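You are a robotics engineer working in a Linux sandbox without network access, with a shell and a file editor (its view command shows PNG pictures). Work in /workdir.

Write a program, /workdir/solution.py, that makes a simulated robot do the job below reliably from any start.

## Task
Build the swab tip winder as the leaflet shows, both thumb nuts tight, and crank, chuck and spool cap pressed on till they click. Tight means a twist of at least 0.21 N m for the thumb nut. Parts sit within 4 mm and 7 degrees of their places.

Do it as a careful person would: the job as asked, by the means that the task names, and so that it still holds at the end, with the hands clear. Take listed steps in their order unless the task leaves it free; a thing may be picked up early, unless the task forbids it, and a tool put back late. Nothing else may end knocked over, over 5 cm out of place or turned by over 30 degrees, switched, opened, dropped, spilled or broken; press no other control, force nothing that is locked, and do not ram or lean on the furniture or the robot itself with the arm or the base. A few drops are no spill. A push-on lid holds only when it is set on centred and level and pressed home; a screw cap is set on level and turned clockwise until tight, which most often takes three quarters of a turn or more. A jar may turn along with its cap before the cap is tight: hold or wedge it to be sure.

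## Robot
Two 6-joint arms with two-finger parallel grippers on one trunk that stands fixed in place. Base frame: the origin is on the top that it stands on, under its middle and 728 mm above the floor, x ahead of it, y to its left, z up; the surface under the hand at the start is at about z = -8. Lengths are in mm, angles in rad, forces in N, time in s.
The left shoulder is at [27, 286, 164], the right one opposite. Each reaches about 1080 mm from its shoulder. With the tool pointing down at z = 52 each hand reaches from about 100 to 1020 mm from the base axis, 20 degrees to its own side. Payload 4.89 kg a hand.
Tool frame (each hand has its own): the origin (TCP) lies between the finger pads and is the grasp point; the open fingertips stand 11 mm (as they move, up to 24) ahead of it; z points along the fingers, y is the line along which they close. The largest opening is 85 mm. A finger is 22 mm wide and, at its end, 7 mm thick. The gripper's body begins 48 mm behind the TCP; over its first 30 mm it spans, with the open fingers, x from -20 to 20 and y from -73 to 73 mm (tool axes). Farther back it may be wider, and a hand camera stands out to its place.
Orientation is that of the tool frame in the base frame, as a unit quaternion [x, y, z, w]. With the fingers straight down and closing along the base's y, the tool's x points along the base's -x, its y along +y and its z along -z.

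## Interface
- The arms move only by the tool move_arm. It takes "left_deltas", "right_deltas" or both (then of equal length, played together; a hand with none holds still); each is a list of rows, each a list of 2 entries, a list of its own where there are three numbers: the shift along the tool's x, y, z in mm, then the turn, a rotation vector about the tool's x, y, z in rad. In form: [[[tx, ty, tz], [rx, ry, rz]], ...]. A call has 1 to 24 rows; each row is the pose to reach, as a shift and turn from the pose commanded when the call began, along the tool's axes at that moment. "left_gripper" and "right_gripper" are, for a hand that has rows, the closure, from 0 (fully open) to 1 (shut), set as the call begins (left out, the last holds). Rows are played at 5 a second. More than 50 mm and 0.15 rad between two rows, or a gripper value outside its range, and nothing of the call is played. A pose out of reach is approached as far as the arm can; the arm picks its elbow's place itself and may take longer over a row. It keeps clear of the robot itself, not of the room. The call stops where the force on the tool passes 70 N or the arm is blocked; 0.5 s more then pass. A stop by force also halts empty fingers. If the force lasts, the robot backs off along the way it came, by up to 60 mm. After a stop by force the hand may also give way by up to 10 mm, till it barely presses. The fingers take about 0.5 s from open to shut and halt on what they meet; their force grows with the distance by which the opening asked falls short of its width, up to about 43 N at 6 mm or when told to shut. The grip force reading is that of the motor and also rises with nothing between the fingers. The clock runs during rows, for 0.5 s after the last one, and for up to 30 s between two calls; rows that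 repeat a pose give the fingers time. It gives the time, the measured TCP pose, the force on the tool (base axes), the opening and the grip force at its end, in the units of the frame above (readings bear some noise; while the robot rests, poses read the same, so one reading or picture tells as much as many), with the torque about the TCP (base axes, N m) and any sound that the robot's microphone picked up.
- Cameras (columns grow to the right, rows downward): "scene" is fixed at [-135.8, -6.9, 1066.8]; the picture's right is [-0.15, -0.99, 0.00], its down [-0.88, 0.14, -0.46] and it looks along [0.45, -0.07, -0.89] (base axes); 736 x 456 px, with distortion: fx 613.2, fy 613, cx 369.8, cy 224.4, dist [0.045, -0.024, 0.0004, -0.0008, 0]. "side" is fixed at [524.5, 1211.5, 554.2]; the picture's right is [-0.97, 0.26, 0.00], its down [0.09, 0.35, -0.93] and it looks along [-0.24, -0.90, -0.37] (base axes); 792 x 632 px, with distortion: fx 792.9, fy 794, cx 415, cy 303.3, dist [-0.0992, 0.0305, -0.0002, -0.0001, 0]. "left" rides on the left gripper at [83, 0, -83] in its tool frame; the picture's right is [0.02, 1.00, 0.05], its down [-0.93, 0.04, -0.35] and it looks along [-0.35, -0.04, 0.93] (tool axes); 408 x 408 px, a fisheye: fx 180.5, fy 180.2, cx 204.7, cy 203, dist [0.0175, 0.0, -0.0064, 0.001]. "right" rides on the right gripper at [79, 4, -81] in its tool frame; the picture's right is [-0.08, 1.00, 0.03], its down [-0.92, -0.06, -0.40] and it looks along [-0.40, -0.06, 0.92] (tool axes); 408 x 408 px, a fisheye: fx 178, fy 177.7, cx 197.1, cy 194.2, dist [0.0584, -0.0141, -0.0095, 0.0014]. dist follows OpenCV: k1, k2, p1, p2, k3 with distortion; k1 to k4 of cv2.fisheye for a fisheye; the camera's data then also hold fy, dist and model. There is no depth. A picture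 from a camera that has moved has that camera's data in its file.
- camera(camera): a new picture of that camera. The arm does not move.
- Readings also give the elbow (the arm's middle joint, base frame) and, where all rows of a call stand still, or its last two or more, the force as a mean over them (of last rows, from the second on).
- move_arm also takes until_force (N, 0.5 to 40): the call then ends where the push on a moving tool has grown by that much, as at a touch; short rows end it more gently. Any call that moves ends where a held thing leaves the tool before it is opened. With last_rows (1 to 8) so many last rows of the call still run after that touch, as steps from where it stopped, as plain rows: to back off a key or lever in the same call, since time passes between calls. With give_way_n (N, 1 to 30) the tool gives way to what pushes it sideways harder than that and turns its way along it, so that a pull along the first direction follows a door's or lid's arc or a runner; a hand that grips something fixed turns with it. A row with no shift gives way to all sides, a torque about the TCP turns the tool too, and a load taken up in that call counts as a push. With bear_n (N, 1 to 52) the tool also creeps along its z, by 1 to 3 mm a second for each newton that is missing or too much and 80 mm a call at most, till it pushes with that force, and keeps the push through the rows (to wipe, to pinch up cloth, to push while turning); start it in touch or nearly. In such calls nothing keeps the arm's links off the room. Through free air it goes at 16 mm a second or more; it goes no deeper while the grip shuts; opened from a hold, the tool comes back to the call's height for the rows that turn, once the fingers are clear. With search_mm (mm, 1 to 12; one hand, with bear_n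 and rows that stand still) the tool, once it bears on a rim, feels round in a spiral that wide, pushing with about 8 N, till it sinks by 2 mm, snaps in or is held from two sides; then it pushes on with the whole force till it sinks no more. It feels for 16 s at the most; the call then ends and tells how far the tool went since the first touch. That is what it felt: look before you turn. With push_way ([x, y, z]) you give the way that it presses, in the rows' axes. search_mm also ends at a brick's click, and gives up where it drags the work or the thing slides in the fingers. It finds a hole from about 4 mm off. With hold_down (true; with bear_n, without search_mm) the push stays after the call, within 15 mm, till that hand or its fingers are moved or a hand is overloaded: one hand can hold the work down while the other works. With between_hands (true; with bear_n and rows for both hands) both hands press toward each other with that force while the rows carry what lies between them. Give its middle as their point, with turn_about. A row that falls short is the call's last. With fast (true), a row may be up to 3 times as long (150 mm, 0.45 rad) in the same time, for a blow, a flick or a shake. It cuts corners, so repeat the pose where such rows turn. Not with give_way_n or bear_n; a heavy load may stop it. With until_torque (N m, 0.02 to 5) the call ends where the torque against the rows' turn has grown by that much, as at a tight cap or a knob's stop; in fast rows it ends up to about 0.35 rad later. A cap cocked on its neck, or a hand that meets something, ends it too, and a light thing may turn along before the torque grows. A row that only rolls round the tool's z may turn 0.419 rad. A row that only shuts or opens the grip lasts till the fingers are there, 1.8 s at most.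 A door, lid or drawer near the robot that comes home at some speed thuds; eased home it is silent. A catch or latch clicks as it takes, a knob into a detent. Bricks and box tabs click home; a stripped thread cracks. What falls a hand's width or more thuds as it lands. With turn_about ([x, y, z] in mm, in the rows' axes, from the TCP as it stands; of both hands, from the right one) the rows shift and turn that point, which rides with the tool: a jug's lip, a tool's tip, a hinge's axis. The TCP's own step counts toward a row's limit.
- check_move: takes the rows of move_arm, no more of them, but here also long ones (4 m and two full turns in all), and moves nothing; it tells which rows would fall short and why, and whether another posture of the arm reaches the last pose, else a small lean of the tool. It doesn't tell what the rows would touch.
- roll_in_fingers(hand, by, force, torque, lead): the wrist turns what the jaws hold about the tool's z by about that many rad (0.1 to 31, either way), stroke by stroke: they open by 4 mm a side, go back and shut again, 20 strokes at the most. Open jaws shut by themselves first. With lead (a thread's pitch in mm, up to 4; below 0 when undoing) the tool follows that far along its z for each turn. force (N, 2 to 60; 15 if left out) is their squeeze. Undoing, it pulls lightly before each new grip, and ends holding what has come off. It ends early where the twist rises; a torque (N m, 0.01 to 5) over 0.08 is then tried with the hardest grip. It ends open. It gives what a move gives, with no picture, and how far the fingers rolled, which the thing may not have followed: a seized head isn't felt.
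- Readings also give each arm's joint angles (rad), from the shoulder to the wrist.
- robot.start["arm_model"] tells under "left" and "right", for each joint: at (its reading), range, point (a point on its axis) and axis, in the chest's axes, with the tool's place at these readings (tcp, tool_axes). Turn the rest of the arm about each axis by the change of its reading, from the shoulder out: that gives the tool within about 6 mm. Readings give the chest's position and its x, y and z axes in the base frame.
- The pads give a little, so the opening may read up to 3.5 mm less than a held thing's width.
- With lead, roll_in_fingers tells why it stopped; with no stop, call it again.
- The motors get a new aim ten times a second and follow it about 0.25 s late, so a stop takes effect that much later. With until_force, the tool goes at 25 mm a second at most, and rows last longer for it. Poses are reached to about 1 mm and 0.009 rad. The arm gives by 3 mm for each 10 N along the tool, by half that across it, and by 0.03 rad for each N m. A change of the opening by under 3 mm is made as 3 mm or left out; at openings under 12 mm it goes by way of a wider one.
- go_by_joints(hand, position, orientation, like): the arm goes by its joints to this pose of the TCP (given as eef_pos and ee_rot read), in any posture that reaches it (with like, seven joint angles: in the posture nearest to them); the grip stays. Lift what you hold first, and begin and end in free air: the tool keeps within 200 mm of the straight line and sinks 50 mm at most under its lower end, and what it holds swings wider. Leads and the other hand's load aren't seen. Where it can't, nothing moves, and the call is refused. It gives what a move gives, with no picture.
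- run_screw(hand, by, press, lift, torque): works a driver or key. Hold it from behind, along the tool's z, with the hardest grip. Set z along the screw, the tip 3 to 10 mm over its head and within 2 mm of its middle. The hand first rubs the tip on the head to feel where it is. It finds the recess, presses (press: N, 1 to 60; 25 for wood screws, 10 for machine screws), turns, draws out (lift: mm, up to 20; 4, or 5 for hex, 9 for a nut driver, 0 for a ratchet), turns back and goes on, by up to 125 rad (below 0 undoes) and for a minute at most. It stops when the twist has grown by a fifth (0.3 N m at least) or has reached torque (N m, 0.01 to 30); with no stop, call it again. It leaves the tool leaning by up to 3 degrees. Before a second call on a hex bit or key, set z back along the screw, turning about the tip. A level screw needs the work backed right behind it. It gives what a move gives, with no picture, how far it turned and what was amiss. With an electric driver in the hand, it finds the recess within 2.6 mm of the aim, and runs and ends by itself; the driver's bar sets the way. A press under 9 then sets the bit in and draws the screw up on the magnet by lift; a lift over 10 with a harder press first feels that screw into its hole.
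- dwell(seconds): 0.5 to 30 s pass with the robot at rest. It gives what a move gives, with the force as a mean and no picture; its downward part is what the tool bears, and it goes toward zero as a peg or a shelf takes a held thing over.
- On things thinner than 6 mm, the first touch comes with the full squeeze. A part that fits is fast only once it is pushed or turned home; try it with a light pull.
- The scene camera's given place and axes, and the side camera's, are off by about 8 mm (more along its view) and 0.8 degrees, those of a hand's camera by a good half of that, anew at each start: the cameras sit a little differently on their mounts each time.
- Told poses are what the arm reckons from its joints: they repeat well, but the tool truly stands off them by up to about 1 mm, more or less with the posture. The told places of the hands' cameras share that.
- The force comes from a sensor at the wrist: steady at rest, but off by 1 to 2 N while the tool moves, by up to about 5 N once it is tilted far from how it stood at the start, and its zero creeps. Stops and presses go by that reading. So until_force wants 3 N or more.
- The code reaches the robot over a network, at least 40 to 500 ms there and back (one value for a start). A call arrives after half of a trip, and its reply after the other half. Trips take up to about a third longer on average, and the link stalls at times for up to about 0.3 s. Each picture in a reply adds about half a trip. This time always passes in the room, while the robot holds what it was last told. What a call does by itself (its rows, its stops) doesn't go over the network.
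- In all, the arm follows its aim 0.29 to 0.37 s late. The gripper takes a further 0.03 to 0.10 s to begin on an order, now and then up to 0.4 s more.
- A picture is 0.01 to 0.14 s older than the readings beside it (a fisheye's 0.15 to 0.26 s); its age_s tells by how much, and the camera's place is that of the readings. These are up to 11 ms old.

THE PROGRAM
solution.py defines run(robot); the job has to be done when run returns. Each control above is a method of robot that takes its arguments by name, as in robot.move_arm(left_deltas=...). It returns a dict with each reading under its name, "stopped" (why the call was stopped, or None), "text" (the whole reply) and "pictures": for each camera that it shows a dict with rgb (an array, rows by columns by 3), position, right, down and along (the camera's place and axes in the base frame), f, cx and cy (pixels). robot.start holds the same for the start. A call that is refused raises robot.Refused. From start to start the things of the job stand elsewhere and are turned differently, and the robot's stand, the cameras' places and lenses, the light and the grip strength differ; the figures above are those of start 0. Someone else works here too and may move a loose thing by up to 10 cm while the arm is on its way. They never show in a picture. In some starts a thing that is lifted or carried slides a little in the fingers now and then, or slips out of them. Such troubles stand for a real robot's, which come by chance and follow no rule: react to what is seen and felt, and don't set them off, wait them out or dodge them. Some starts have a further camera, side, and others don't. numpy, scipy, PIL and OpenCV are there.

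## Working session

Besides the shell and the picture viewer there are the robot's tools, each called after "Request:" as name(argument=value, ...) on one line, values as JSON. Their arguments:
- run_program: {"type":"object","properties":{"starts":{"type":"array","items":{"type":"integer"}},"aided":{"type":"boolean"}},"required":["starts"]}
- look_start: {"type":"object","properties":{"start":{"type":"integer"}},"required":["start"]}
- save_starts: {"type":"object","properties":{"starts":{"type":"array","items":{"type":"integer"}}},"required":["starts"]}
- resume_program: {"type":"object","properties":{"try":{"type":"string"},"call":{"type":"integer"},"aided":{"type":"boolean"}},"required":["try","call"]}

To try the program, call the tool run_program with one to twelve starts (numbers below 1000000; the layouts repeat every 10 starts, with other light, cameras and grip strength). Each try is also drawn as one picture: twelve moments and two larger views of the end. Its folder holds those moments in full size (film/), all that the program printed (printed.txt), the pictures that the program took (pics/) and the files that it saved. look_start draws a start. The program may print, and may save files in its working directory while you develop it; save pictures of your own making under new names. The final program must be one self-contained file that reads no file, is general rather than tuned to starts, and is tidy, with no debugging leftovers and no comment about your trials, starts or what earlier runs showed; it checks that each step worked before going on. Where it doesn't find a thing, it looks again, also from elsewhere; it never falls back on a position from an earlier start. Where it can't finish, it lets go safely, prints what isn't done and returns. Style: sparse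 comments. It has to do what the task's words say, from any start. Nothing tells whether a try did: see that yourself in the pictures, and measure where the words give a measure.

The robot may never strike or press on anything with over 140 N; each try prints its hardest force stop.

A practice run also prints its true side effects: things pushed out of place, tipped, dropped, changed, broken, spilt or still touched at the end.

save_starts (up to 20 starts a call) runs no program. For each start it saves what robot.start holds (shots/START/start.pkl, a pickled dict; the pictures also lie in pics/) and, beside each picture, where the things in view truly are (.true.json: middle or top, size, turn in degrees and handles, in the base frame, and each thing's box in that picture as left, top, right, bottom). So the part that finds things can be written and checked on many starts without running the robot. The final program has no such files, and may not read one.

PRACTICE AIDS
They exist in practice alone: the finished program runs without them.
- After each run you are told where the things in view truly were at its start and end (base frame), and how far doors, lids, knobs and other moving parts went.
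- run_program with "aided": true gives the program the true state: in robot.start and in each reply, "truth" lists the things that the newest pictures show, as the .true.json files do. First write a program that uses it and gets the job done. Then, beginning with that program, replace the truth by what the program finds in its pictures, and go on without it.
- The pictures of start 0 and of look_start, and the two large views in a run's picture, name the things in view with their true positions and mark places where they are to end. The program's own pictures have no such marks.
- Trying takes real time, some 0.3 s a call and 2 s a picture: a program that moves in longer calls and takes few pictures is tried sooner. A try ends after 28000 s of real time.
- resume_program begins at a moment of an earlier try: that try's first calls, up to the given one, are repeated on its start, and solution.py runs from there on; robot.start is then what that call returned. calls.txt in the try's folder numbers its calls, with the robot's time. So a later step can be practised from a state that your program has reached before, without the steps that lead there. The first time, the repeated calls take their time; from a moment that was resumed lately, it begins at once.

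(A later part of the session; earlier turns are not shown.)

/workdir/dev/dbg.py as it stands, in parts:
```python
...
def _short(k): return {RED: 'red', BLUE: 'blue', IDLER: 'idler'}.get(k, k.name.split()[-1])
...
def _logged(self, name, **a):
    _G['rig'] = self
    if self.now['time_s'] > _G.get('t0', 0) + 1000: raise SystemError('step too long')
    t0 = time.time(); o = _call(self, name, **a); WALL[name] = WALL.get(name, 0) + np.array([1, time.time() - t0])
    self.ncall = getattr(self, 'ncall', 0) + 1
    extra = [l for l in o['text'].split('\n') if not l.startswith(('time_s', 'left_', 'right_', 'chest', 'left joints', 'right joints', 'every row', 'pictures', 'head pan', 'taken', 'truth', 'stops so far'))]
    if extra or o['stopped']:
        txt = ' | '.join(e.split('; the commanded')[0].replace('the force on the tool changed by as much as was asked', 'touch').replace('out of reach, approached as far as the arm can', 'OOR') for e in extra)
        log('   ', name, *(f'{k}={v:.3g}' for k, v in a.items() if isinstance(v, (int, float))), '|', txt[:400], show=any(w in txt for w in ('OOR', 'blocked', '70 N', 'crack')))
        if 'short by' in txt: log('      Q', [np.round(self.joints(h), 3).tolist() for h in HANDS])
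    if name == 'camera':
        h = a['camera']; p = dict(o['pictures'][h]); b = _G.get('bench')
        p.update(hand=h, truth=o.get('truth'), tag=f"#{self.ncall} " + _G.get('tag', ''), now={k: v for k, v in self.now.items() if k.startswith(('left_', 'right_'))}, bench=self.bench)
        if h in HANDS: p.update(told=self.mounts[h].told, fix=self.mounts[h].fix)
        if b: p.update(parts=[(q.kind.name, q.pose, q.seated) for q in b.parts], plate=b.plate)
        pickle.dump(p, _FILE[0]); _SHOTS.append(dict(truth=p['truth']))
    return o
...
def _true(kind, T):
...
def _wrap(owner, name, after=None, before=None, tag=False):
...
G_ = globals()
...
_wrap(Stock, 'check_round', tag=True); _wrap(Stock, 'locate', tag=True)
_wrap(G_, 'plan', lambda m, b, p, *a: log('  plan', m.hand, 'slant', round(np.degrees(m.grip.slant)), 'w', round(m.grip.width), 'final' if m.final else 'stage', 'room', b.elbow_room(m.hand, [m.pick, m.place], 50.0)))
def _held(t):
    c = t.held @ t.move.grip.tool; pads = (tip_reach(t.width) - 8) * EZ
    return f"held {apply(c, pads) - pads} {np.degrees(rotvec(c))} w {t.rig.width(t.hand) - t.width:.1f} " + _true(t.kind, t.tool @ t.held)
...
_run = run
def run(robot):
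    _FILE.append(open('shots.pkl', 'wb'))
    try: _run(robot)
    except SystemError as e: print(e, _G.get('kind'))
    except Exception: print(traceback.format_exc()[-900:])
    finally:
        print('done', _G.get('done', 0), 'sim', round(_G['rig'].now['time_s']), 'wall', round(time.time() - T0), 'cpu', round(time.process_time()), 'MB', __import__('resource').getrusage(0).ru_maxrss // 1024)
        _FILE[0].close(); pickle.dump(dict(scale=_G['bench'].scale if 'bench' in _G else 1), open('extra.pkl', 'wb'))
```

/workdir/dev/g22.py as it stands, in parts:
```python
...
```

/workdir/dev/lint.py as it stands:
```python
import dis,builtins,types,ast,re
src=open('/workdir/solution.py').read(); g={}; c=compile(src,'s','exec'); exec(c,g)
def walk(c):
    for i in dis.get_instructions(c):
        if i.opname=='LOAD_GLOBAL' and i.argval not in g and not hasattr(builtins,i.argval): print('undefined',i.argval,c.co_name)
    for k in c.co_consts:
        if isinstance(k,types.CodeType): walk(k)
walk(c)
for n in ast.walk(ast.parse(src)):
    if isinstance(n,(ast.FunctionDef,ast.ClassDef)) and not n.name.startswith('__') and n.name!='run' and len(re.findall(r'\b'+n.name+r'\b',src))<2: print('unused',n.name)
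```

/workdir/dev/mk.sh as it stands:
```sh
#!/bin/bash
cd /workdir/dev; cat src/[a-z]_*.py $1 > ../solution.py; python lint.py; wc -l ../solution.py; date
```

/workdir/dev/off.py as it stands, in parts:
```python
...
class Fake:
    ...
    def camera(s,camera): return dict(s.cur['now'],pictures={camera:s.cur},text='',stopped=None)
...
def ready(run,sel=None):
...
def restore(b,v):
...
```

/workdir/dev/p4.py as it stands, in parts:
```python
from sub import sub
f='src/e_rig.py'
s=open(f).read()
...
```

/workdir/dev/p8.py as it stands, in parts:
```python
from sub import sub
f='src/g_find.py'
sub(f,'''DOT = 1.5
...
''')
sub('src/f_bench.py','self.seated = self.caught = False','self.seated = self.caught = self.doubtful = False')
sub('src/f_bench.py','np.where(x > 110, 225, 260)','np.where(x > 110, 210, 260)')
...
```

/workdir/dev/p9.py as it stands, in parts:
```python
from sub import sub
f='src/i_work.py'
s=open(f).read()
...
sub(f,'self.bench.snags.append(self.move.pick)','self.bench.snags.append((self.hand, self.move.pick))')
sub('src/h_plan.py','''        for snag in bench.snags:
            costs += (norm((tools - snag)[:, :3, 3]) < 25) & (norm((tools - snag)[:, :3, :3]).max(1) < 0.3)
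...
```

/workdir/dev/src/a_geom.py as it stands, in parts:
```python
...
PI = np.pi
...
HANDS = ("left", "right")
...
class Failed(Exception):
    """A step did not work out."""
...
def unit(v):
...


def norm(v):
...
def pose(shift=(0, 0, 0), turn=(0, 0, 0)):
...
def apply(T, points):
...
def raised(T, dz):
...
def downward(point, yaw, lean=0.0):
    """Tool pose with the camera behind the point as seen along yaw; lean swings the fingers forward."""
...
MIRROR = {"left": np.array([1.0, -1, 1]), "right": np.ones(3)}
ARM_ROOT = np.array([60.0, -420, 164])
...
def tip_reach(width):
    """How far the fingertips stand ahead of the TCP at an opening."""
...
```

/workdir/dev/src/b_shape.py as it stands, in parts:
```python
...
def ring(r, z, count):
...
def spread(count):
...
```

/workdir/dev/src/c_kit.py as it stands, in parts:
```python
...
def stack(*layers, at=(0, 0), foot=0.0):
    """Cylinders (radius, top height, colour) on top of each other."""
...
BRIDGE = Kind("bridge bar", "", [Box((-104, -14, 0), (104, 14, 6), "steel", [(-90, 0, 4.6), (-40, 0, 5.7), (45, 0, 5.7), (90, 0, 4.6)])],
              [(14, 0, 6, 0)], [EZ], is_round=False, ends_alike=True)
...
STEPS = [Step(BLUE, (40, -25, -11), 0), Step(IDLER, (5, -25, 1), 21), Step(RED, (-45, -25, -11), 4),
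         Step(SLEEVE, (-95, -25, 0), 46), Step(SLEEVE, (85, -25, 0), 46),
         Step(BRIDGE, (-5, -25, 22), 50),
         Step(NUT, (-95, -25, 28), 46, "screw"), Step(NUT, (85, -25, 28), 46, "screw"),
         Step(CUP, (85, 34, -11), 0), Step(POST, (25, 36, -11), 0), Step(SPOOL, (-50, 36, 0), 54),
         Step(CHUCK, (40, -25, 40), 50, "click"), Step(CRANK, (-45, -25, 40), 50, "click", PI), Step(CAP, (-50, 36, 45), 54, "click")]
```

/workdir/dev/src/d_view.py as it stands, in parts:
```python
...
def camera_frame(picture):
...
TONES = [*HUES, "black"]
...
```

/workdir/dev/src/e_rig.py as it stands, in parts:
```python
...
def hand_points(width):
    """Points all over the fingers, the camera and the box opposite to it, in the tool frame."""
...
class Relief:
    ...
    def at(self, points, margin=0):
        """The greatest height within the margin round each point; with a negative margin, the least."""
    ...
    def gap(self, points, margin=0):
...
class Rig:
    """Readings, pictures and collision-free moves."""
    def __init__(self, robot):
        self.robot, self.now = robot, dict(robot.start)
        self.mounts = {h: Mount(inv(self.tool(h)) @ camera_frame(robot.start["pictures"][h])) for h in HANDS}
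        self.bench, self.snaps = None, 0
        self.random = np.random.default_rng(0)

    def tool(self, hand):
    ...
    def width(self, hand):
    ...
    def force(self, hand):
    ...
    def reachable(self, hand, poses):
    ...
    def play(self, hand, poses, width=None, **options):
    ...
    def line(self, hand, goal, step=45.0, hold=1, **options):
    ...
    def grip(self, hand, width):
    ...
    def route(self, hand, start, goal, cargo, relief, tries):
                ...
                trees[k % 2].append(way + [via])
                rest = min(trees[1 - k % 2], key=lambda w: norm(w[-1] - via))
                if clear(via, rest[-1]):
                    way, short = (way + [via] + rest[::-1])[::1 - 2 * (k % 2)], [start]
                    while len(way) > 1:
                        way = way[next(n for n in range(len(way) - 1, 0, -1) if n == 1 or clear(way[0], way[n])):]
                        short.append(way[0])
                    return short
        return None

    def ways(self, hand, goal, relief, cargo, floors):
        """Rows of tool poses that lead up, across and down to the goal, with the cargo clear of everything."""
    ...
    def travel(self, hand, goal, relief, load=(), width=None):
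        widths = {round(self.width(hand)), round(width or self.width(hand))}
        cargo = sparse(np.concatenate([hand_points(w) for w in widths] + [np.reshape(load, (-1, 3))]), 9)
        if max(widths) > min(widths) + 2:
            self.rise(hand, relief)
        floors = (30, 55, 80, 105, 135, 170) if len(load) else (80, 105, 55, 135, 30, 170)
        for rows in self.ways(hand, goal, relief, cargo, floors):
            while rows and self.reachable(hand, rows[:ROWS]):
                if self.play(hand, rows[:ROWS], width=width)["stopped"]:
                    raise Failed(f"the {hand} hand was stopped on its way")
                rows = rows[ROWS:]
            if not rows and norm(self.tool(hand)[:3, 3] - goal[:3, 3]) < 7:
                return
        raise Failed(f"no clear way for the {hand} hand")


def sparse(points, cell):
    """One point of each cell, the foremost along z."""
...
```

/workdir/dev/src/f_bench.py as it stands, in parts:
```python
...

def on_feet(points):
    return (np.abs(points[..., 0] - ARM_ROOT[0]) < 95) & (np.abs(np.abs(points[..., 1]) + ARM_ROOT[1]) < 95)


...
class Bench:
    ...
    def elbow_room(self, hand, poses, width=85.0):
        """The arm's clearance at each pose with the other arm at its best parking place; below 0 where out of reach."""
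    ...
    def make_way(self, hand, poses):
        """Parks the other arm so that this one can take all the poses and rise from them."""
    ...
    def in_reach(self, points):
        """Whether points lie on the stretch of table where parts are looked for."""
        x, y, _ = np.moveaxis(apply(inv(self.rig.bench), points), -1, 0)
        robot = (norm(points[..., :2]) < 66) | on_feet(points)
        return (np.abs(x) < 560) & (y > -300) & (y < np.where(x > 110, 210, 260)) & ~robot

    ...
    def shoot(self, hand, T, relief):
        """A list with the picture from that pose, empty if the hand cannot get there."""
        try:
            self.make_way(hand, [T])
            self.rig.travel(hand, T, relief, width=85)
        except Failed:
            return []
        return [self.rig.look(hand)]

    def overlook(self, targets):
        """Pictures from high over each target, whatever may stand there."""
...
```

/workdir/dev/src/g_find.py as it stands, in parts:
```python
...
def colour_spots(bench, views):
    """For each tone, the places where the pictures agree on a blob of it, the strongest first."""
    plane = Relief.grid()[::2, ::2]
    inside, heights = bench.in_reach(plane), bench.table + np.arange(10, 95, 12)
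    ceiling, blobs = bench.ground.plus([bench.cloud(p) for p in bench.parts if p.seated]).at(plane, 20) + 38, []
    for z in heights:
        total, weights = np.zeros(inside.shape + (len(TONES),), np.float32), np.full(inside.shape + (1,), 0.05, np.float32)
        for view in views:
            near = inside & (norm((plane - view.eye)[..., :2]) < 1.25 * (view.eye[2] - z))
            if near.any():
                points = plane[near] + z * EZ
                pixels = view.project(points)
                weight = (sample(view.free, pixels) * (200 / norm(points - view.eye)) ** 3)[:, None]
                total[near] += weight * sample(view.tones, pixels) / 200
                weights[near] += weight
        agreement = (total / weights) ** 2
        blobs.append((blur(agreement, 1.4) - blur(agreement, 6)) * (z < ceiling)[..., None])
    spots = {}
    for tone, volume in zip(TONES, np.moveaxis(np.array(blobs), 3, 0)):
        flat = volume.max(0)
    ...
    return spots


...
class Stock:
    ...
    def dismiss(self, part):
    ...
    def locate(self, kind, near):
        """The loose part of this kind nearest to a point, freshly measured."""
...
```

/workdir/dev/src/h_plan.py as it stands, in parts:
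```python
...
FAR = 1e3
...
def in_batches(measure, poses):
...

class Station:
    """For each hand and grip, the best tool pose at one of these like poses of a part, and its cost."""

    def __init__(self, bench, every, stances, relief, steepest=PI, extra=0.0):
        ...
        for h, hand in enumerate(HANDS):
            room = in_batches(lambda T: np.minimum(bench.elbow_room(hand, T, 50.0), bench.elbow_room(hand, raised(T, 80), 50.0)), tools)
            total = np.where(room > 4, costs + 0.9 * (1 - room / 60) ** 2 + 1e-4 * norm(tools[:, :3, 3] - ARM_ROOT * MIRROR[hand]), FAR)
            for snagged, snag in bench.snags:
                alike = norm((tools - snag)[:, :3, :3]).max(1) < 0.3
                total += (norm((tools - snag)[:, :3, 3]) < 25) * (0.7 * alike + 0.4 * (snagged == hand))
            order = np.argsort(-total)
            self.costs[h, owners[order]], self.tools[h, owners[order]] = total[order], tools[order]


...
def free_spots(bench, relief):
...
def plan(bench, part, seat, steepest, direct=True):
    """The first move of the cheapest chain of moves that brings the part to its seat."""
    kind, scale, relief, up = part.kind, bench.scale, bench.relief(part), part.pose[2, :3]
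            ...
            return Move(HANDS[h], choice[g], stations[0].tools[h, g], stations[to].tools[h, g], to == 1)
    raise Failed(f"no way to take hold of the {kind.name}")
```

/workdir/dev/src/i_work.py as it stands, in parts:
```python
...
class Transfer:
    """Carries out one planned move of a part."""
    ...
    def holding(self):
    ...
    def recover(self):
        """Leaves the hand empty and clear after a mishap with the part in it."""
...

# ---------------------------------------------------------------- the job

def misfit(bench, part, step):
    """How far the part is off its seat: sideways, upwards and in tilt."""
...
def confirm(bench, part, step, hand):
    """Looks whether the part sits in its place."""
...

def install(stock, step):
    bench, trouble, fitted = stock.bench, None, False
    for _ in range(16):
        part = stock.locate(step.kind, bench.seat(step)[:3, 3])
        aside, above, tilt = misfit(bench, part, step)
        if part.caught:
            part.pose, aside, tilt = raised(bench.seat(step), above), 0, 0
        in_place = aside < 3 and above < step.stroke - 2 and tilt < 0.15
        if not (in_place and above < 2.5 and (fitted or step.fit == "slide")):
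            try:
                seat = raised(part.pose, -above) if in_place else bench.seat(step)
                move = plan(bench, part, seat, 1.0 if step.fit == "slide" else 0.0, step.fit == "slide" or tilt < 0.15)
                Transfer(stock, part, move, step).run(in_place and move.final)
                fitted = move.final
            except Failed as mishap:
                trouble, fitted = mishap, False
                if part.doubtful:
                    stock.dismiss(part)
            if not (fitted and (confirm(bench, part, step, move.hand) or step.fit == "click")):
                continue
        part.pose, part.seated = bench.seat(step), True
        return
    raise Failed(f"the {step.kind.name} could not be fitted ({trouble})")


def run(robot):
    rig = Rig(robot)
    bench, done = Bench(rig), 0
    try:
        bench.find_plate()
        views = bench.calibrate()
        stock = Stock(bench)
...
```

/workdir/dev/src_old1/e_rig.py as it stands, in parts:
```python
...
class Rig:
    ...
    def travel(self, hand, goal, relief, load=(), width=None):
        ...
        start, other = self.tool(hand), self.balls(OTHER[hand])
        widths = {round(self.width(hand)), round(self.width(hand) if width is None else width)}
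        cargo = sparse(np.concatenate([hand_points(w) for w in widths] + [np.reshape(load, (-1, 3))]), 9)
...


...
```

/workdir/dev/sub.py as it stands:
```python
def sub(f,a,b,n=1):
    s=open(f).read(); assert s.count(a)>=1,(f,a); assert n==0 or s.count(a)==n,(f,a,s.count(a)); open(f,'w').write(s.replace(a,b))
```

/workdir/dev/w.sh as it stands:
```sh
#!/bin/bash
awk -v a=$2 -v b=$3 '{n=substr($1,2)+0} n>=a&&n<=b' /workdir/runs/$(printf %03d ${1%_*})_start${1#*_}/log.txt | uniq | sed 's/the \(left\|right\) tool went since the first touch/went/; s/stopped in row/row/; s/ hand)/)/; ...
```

View /workdir/tmp/a.png

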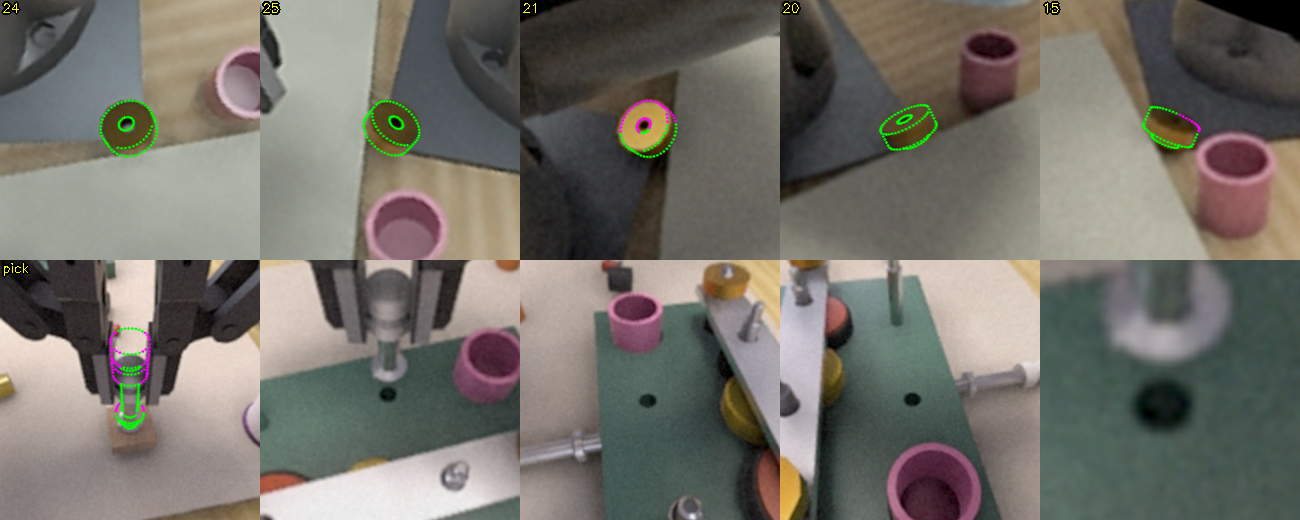

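```bash
cd /workdir/dev; export OMP_NUM_THREADS=1 OPENBLAS_NUM_THREADS=1; cp -r src src_021; cat > p10.py <<'E'
from sub import sub
sub('src/f_bench.py','''        robot = (norm(points[..., :2]) < 66) | on_feet(points)
''','''        robot = (norm(points[..., :2]) < 66) | (norm(from_arm_root(points)) < 92)
''')
sub('src/f_bench.py','''def on_feet(points):
    return (np.abs(points[..., 0] - ARM_ROOT[0]) < 95) & (np.abs(np.abs(points[..., 1]) + ARM_ROOT[1]) < 95)
''','''def from_arm_root(points):
    return np.stack([points[..., 0], -np.abs(points[..., 1])], -1) - ARM_ROOT[:2]


def on_feet(points):
    return np.abs(from_arm_root(points)).max(-1) < 95
''')
sub('src/g_find.py','''        agreement = (total / weights) ** 2
''','''        agreement = (total / weights) ** 2
        agreement[on_feet(plane), TONES.index("black")] = 0
''')
f='src/h_plan.py'
sub(f,'''            room = in_batches(lambda T: np.minimum(bench.elbow_room(hand, T, 50.0), bench.elbow_room(hand, raised(T, 80), 50.0)), tools)
            total = np.where(room > 4, costs + 0.9 * (1 - room / 60) ** 2 + 1e-4 * norm(tools[:, :3, 3] - ARM_ROOT * MIRROR[hand]), FAR)
''','''            total = costs + strain(bench, hand, tools)
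''')
sub(f,'''            for snagged, snag in bench.snags:
                alike = norm((tools - snag)[:, :3, :3]).max(1) < 0.3
                total += (norm((tools - snag)[:, :3, 3]) < 25) * (0.7 * alike + 0.4 * (snagged == hand))
''','')
sub(f,'''class Station:''','''def strain(bench, hand, tools):
    """The cost of taking each tool pose and rising from it; it grows where the arm is cramped or has failed before."""
    room = in_batches(lambda T: np.min([bench.elbow_room(hand, raised(T, dz), 50.0) for dz in (0, 40, 80)], 0), tools)
    costs = 0.9 * (1 - room / 60) ** 2 + 0.1 * np.maximum(0, 14 - room) + 1e-4 * norm(tools[:, :3, 3] - ARM_ROOT * MIRROR[hand])
    for snagged, snag in bench.snags:
        alike = norm((tools - snag)[:, :3, :3]).max(1) < 0.3
        costs += (norm((tools - snag)[:, :3, 3]) < 25) * (0.7 * alike + 0.4 * (snagged == hand))
    return np.where(room > 4, costs, FAR)


class Station:''')
sub(f,'that brings the part to its seat."""','that brings the part to its seat, or None."""')
sub(f,'''    raise Failed(f"no way to take hold of the {kind.name}")''','''    return None''')
f='src/i_work.py'
sub(f,'''        except Failed:
            self.recover()
''','''        except Failed:
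            if self.holding():
                self.bench.snags.append((self.hand, self.move.pick))
            self.recover()
''')
sub(f,'''# ---------------------------------------------------------------- the job
''','''def draw_out(bench, part):
    """Draws a part that cannot be gripped where it lies towards the open, with shut fingers bearing lightly on it."""
    rig, relief, cloud, middle = bench.rig, bench.relief(part), bench.cloud(part), bench.middle(part)
    inward, foot = unit(free_spots(bench, relief)[0] - middle), cloud[:, 2].min()

    def worth(way):
        blocked = np.mean([relief.gap(cloud + d * way) < min(0, relief.gap(cloud)) - 3 for d in (5, 10, 18, 30)])
        crowded = np.mean([relief.at(cloud + 24 * way, margin) > foot + 4 for margin in (8, 16, 24)])
        return 0.4 * way @ inward - 3 * blocked - crowded + 0.1 * rig.random.normal()

    way = max(ring(1, 0, 16)[0], key=worth)
    back = cloud[norm((cloud - middle)[:, :2]) < 17]
    top = back[back[:, 2] > back[:, 2].max() - 1]
    top = top[norm(top - top.mean(0)).argmin()]
    tools = np.array([downward(top, yaw, lean) @ pose((-11 * np.sign(lean), 0, -tip_reach(0)))
                      for lean in (0, -0.4, 0.4, -0.8, 0.8) for yaw in 2 * PI * spread(24)])
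    gaps = np.min([relief.gap(apply(tools, hand_points(0)) + d * way, 4) for d in (0, 15, 30)], 0)
    costs = np.array([strain(bench, hand, tools) + strain(bench, hand, pose(30 * way) @ tools) for hand in HANDS])
    costs += 3 * (1 + tools[:, 2, 2]) + 0.3 * np.clip(2 - gaps, 0, 30)
    if costs.min() >= FAR:
        raise Failed(f"the {part.kind.name} is out of reach")
    h, k = np.unravel_index(costs.argmin(), costs.shape)
    hand, touch = HANDS[h], tools[k]
    bench.snags.append((hand, touch))
    bench.make_way(hand, [touch])
    rig.travel(hand, raised(touch, 20 - min(0, gaps[k])), bench.relief(), width=0)
    rig.line(hand, raised(touch, -5), 4, until_force=3)
    for _ in range(3):
        if norm(rig.force(hand)[:2]) < 10:
            rig.line(hand, pose(10 * way) @ rig.tool(hand), 2.5, hold=0, bear_n=3)
    rig.line(hand, raised(rig.tool(hand), 30), 15, hold=0)
    part.pose, part.last_seen = pose(15 * way) @ part.pose, middle + 15 * way


# ---------------------------------------------------------------- the job
''')
s=open(f).read(); a=s.index('def install('); b=s.index('def run(robot)')
s=s[:a]+'''def install(stock, step):
    bench, mishaps, fitted = stock.bench, [], False
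    for _ in range(20):
        part = stock.locate(step.kind, bench.seat(step)[:3, 3])
        aside, above, tilt = misfit(bench, part, step)
        if part.caught:
            part.pose, aside, tilt = raised(bench.seat(step), above), 0, 0
        in_place = aside < 3 and above < step.stroke - 2 and tilt < 0.15
        if not (in_place and above < 2.5 and (fitted or step.fit == "slide")):
            fitted, spot = False, bench.middle(part)
            seat = raised(part.pose, -above) if in_place else bench.seat(step)
            stubborn = sum(norm(where - spot) < 8 for where, _ in mishaps) % 4 == 3 and not in_place
            move = None if stubborn else plan(bench, part, seat, 1.0 if step.fit == "slide" else 0.0, step.fit == "slide" or tilt < 0.15)
            try:
                if not move:
                    draw_out(bench, part)
                    raise Failed("there was no way to take hold of it")
                Transfer(stock, part, move, step).run(in_place and move.final)
                fitted = move.final
            except Failed as mishap:
                mishaps.append((spot, mishap))
                if part.doubtful:
                    stock.dismiss(part)
            if not (fitted and (confirm(bench, part, step, move.hand) or step.fit == "click")):
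                continue
        part.pose, part.seated = bench.seat(step), True
        return
    raise Failed(f"the {step.kind.name} could not be fitted ({mishaps[-1][1] if mishaps else 'it did not stay in its place'})")


'''+s[b:]
open(f,'w').write(s)
sub('src/e_rig.py','round(width or self.width(hand))','round(self.width(hand) if width is None else width)')
sub('dbg.py',"lambda m, b, p, *a: log('  plan', m.hand","lambda m, b, p, *a: log('  plan NONE', _short(p.kind), show=True) if m is None else log('  plan', m.hand")
sub('dbg.py',"def _held(t):","_wrap(G_, 'draw_out', lambda r, b, p: log('  draw_out', _true(p.kind, p.pose), show=True))\ndef _held(t):")
E
python p10.py; cat dbg.py > chaos.py; cat > chaos_tail.py <<'E'

_travel = Rig.travel; _dropped = set(); _log0 = log
def log(*a, show=False): _log0(*a, show=show and any(w in str(a) for w in ('70 N', 'blocked', 'draw_out', 'REGAIN', 'crack')))
def _chaos(self, hand, goal, relief, load=(), width=None):
    R = _G.setdefault('R', np.random.default_rng(int(time.time() * 1e3) % 100000)); key = _G.get('done', 0)
    if len(load) and key not in _dropped and R.random() < 0.8:
        cargo = sparse(np.concatenate([hand_points(round(self.width(hand))), load]), 9)
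        for rows in self.ways(hand, goal, relief, cargo, (30, 55, 80, 105, 135, 170)):
            n = int(R.integers(1, len(rows) if R.random() < 0.6 else min(8, len(rows)))); n = min(n, 19)
            if not self.reachable(hand, rows[:n + 3]): continue
            _dropped.add(key)
            if n > 1: self.play(hand, rows[:n - 1])
            self.play(hand, rows[n - 1:n + 2], width=min(85, self.width(hand) + 8)); self.grip(hand, 0)
            log('  CHAOS', n, len(rows), self.tool(hand)[:3, 3])
            raise Failed('chaos drop')
    return _travel(self, hand, goal, relief, load, width)
Rig.travel = _chaos
E
cat chaos_tail.py >> chaos.py; cat > k4.py <<'E'
from off import *
b,V=ready((21,44),lambda k,s:k<17 or k==85); restore(b,V[-1]); p=[p for p in b.parts if p.kind is BRIDGE][0]
print(p.pose); print(plan(b,p,b.seat(STEPS[5]),1.0))
b.make_way=lambda *a:None; b.rig.travel=lambda h,T,*a,**k:print(h,T); b.rig.line=lambda *a,**k:None
m=b.middle(p); draw_out(b,p); print(p.last_seen-m)
for lean in (-.4,.4):
    T=downward((0,0,0),0,lean)@pose((-11*np.sign(lean),0,-tip_reach(0))); P=apply(T,hand_points(0)); print(P[P[:,2].argmin()])
E
python k4.py; python g22.py 21_48 19_38 21_47; ./mk.sh chaos.py
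```

```text
[[ -0.95  -0.25   0.19 360.72]
 [  0.31  -0.75   0.58 302.85]
 [ -0.     0.61   0.79  11.49]
 [  0.     0.     0.     1.  ]]
None
left [[ -0.99  -0.13   0.   359.45]
 [ -0.13   0.99   0.   295.24]
 [  0.     0.    -1.    67.63]
 [  0.     0.     0.     1.  ]]
[14.71 -2.93  0.  ]
[ 0.01 -7.5   0.02]
[-0.01 -7.5   0.02]
(21, 48) 27s [] lost []
(19, 38) 37s [] lost []
(21, 47) 27s [] lost []
1968 ../solution.py
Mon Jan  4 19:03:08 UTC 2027
```

```bash
cd /workdir/dev; python - <<'E'
from sub import sub
sub('src/i_work.py','''    def worth(way):
        blocked = np.mean([relief.gap(cloud + d * way) < min(0, relief.gap(cloud)) - 3 for d in (5, 10, 18, 30)])
''','''    def worth(way):
        buried = np.array([np.sum(relief.at(cloud + d * way) > cloud[:, 2] + 3) for d in (0, 4, 8, 14, 22, 30)])
        blocked = np.mean(np.maximum.accumulate(buried) > buried[0] + 2)
''')
sub('src/e_rig.py','''camera_frame(robot.start["pictures"][h]))''','''camera_frame(robot.camera(camera=h)["pictures"][h]))''')
sub('dbg.py',"self.ncall = getattr(self, 'ncall', 0) + 1","self.ncall = getattr(self, 'ncall', 2) + 1")
E
cat dbg.py chaos_tail.py > chaos.py; (cat dbg.py; cat <<'E'
_install = install
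def install(stock, step):
    if _G.get('done', 0) >= 6: raise SystemError('enough')
    _install(stock, step)
E
) > e10.py; ./mk.sh e10.py
```

```text
1956 ../solution.py
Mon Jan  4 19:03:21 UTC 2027
```

Request:
resume_program(try="021_start44", call=355, aided=true)

```text
start 44: the program ran to its end; ended at 1022 s after 279 calls; force stops 0; side effects: none; picture: runs/022_start44/film.png
truly, at the start (base frame, mm): large red wheel middle [259.0, 233.0, 36.0], turned -167.0 degrees; yellow idler wheel middle [404.0, 225.0, 11.0], turned 64.0 degrees; small blue wheel middle [174.0, 245.0, 21.0], turned -118.0 degrees; spacer sleeve middle [366.0, 422.0, 3.0], turned -160.0 degrees; spacer sleeve middle [329.0, 447.0, 3.0], turned 17.0 degrees; bridge bar middle [366.0, 360.0, 18.0], turned -7.0 degrees; cotton spool middle [307.0, -374.0, 12.0], turned -9.0 degrees; guide post middle [237.0, -274.0, 41.0], turned 14.0 degrees; wetting cup middle [193.0, -112.0, 21.0], turned 27.0 degrees; thumb nut middle [91.0, -171.0, -1.0], turned -104.0 degrees; thumb nut middle [330.0, -306.0, 10.0], turned 173.0 degrees; hand crank middle [241.0, -210.0, 14.0], turned -136.0 degrees; brass chuck middle [101.0, -100.0, 1.0], turned -45.0 degrees; orange spool cap middle [366.0, -177.0, 11.0], turned 76.0 degrees; tip winder leaflet middle [487.0, -380.0, 125.0], turned -100.0 degrees; small orange t-shirt middle [602.0, 3.0, 24.0], its own corners (two of the hem, then the upper outer ends) [[523.0, 13.0, -6.0], [596.0, 7.0, -6.0], [630.0, -104.0, -7.0], [564.0, 88.0, -7.0]], the middle of its top edge [679.0, -37.0, -3.0], 21% lying open
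truly, at the end (base frame, mm): large red wheel middle [245.0, 94.0, 43.0], turned 1.0 degrees; yellow idler wheel middle [236.0, 47.0, 32.0], turned 97.0 degrees; small blue wheel middle [229.0, 15.0, 43.0], turned -26.0 degrees; spacer sleeve middle [255.0, 140.0, 35.0], turned -152.0 degrees; spacer sleeve middle [221.0, -27.0, 35.0], turned 111.0 degrees; bridge bar middle [238.0, 57.0, 48.0], turned -102.0 degrees; cotton spool middle [307.0, -374.0, 12.0], turned -9.0 degrees; guide post middle [237.0, -274.0, 41.0], turned 14.0 degrees; wetting cup middle [193.0, -112.0, 21.0], turned 27.0 degrees; thumb nut middle [91.0, -171.0, -1.0], turned -104.0 degrees; thumb nut middle [330.0, -306.0, 10.0], turned 173.0 degrees; hand crank middle [241.0, -210.0, 13.0], turned -134.0 degrees; brass chuck middle [101.0, -100.0, 1.0], turned -45.0 degrees; orange spool cap middle [366.0, -177.0, 11.0], turned 76.0 degrees; winder base middle [260.0, 47.0, 40.0], turned -102.0 degrees; cream assembly board middle [301.0, 34.0, 5.0], turned -102.0 degrees
#187 t=868   plan NONE bar
#196 t=888   draw_out bar at [375.8 301.9  14.1] tilt 38 TRUE d=[-14.8   3.1  -0.1] tilt 142 [shot 45]
#223 t=933   FAILED in travel : the right hand was stopped on its way
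enough bar
done 6 sim 1022 wall 894 cpu 56 MB 291
```

```bash
cd /workdir/dev; ./w.sh 22_44 180 280 170; ./mk.sh chaos.py
```

```text
#187 t=868 inspect 4 0.74 bar at [361.1 304.8 14.1] tilt 38 TRUE d=[-0.1 0.2 -0.1] tilt 142 [shot 45]
#187 t=868 plan NONE bar
#192 t=882 until_force=3 | row 8 (left): touch
#196 t=888 draw_out bar at [375.8 301.9 14.1] tilt 38 TRUE d=[-14.8 3.1 -0.1] tilt 142 [shot 45]
#210 t=912 inspect 4 0.69 bar at [366. 309.4 6.4] tilt 0 TRUE d=[-0. 0.6 0.6] tilt 180 [shot 49]
#210 t=912 plan right slant 0 w 27 final room [55.5 47.6]
#220 t=930 pick [55] held [0.8 0.1 0. ] [ 0. -0. 0.] w 0.3 bar at [365.5 310.6 6.4] tilt 0 TRUE d=[ 0.5 -0.6 0.6] tilt 180 [shot 51]
#223 t=933 | row 7 (right): the held thing left the tool
#223 t=933 FAILED in travel : the right hand was stopped on its way
#223 t=933 LOSE bar [324. 216.9 13. ] 
#238 t=951 hunt bar at [345.1 260.3 14.7] tilt 4 TRUE d=[-0.1 0.7 -0.7] tilt 175 [shot 55] 0.61
#254 t=979 inspect 4 0.75 bar at [344.9 260.1 14.5] tilt 5 TRUE d=[ 0.1 0.9 -0.5] tilt 175 [shot 59]
#254 t=979 plan left slant 0 w 27 final room [46.9 46.9]
#262 t=993 pick [66] held [ 0. -0.1 0. ] [-0. 0. -0.3] w 0.3 bar at [344.9 260.1 14.3] tilt 5 TRUE d=[ 0.1 0.9 -0.3] tilt 175 [shot 61]
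#266 t=998 plate True [ 0.1 -0.1] 0.02 0.90
#266 t=998 watch True [11, 15, 17, 19, 48, 8, 6] held [ 0.2 -0.1 -0.3] [ 0. -0.3 -0.3] w 0.3 bar at [238.5 56.3 93.5] tilt 0 TRUE d=[ 0.5 0.7 -0.5] tilt 180 [shot 62]
#268 t=1004 until_force=5 | row 13 (left): touch
#269 t=1006 until_force=5 | row 8 (left): touch
#269 t=1006 sink [-0. -0.5 0.6] F [ 0.8 -0.4 0. ]
#269 t=1006 let_go [-0. -0.5 0.6] F [ 0.8 -0.4 0. ]
#279 t=1022 plate True [-0.2 -0.1] 0.03 0.91
#279 t=1022 confirm True 0.67 [0.6 1.2 0. ] bar at [238.1 56.3 49.1] tilt 0 TRUE d=[-0.1 0.7 -1.1] tilt 180 [shot 64]

1969 ../solution.py
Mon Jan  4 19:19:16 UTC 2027
```

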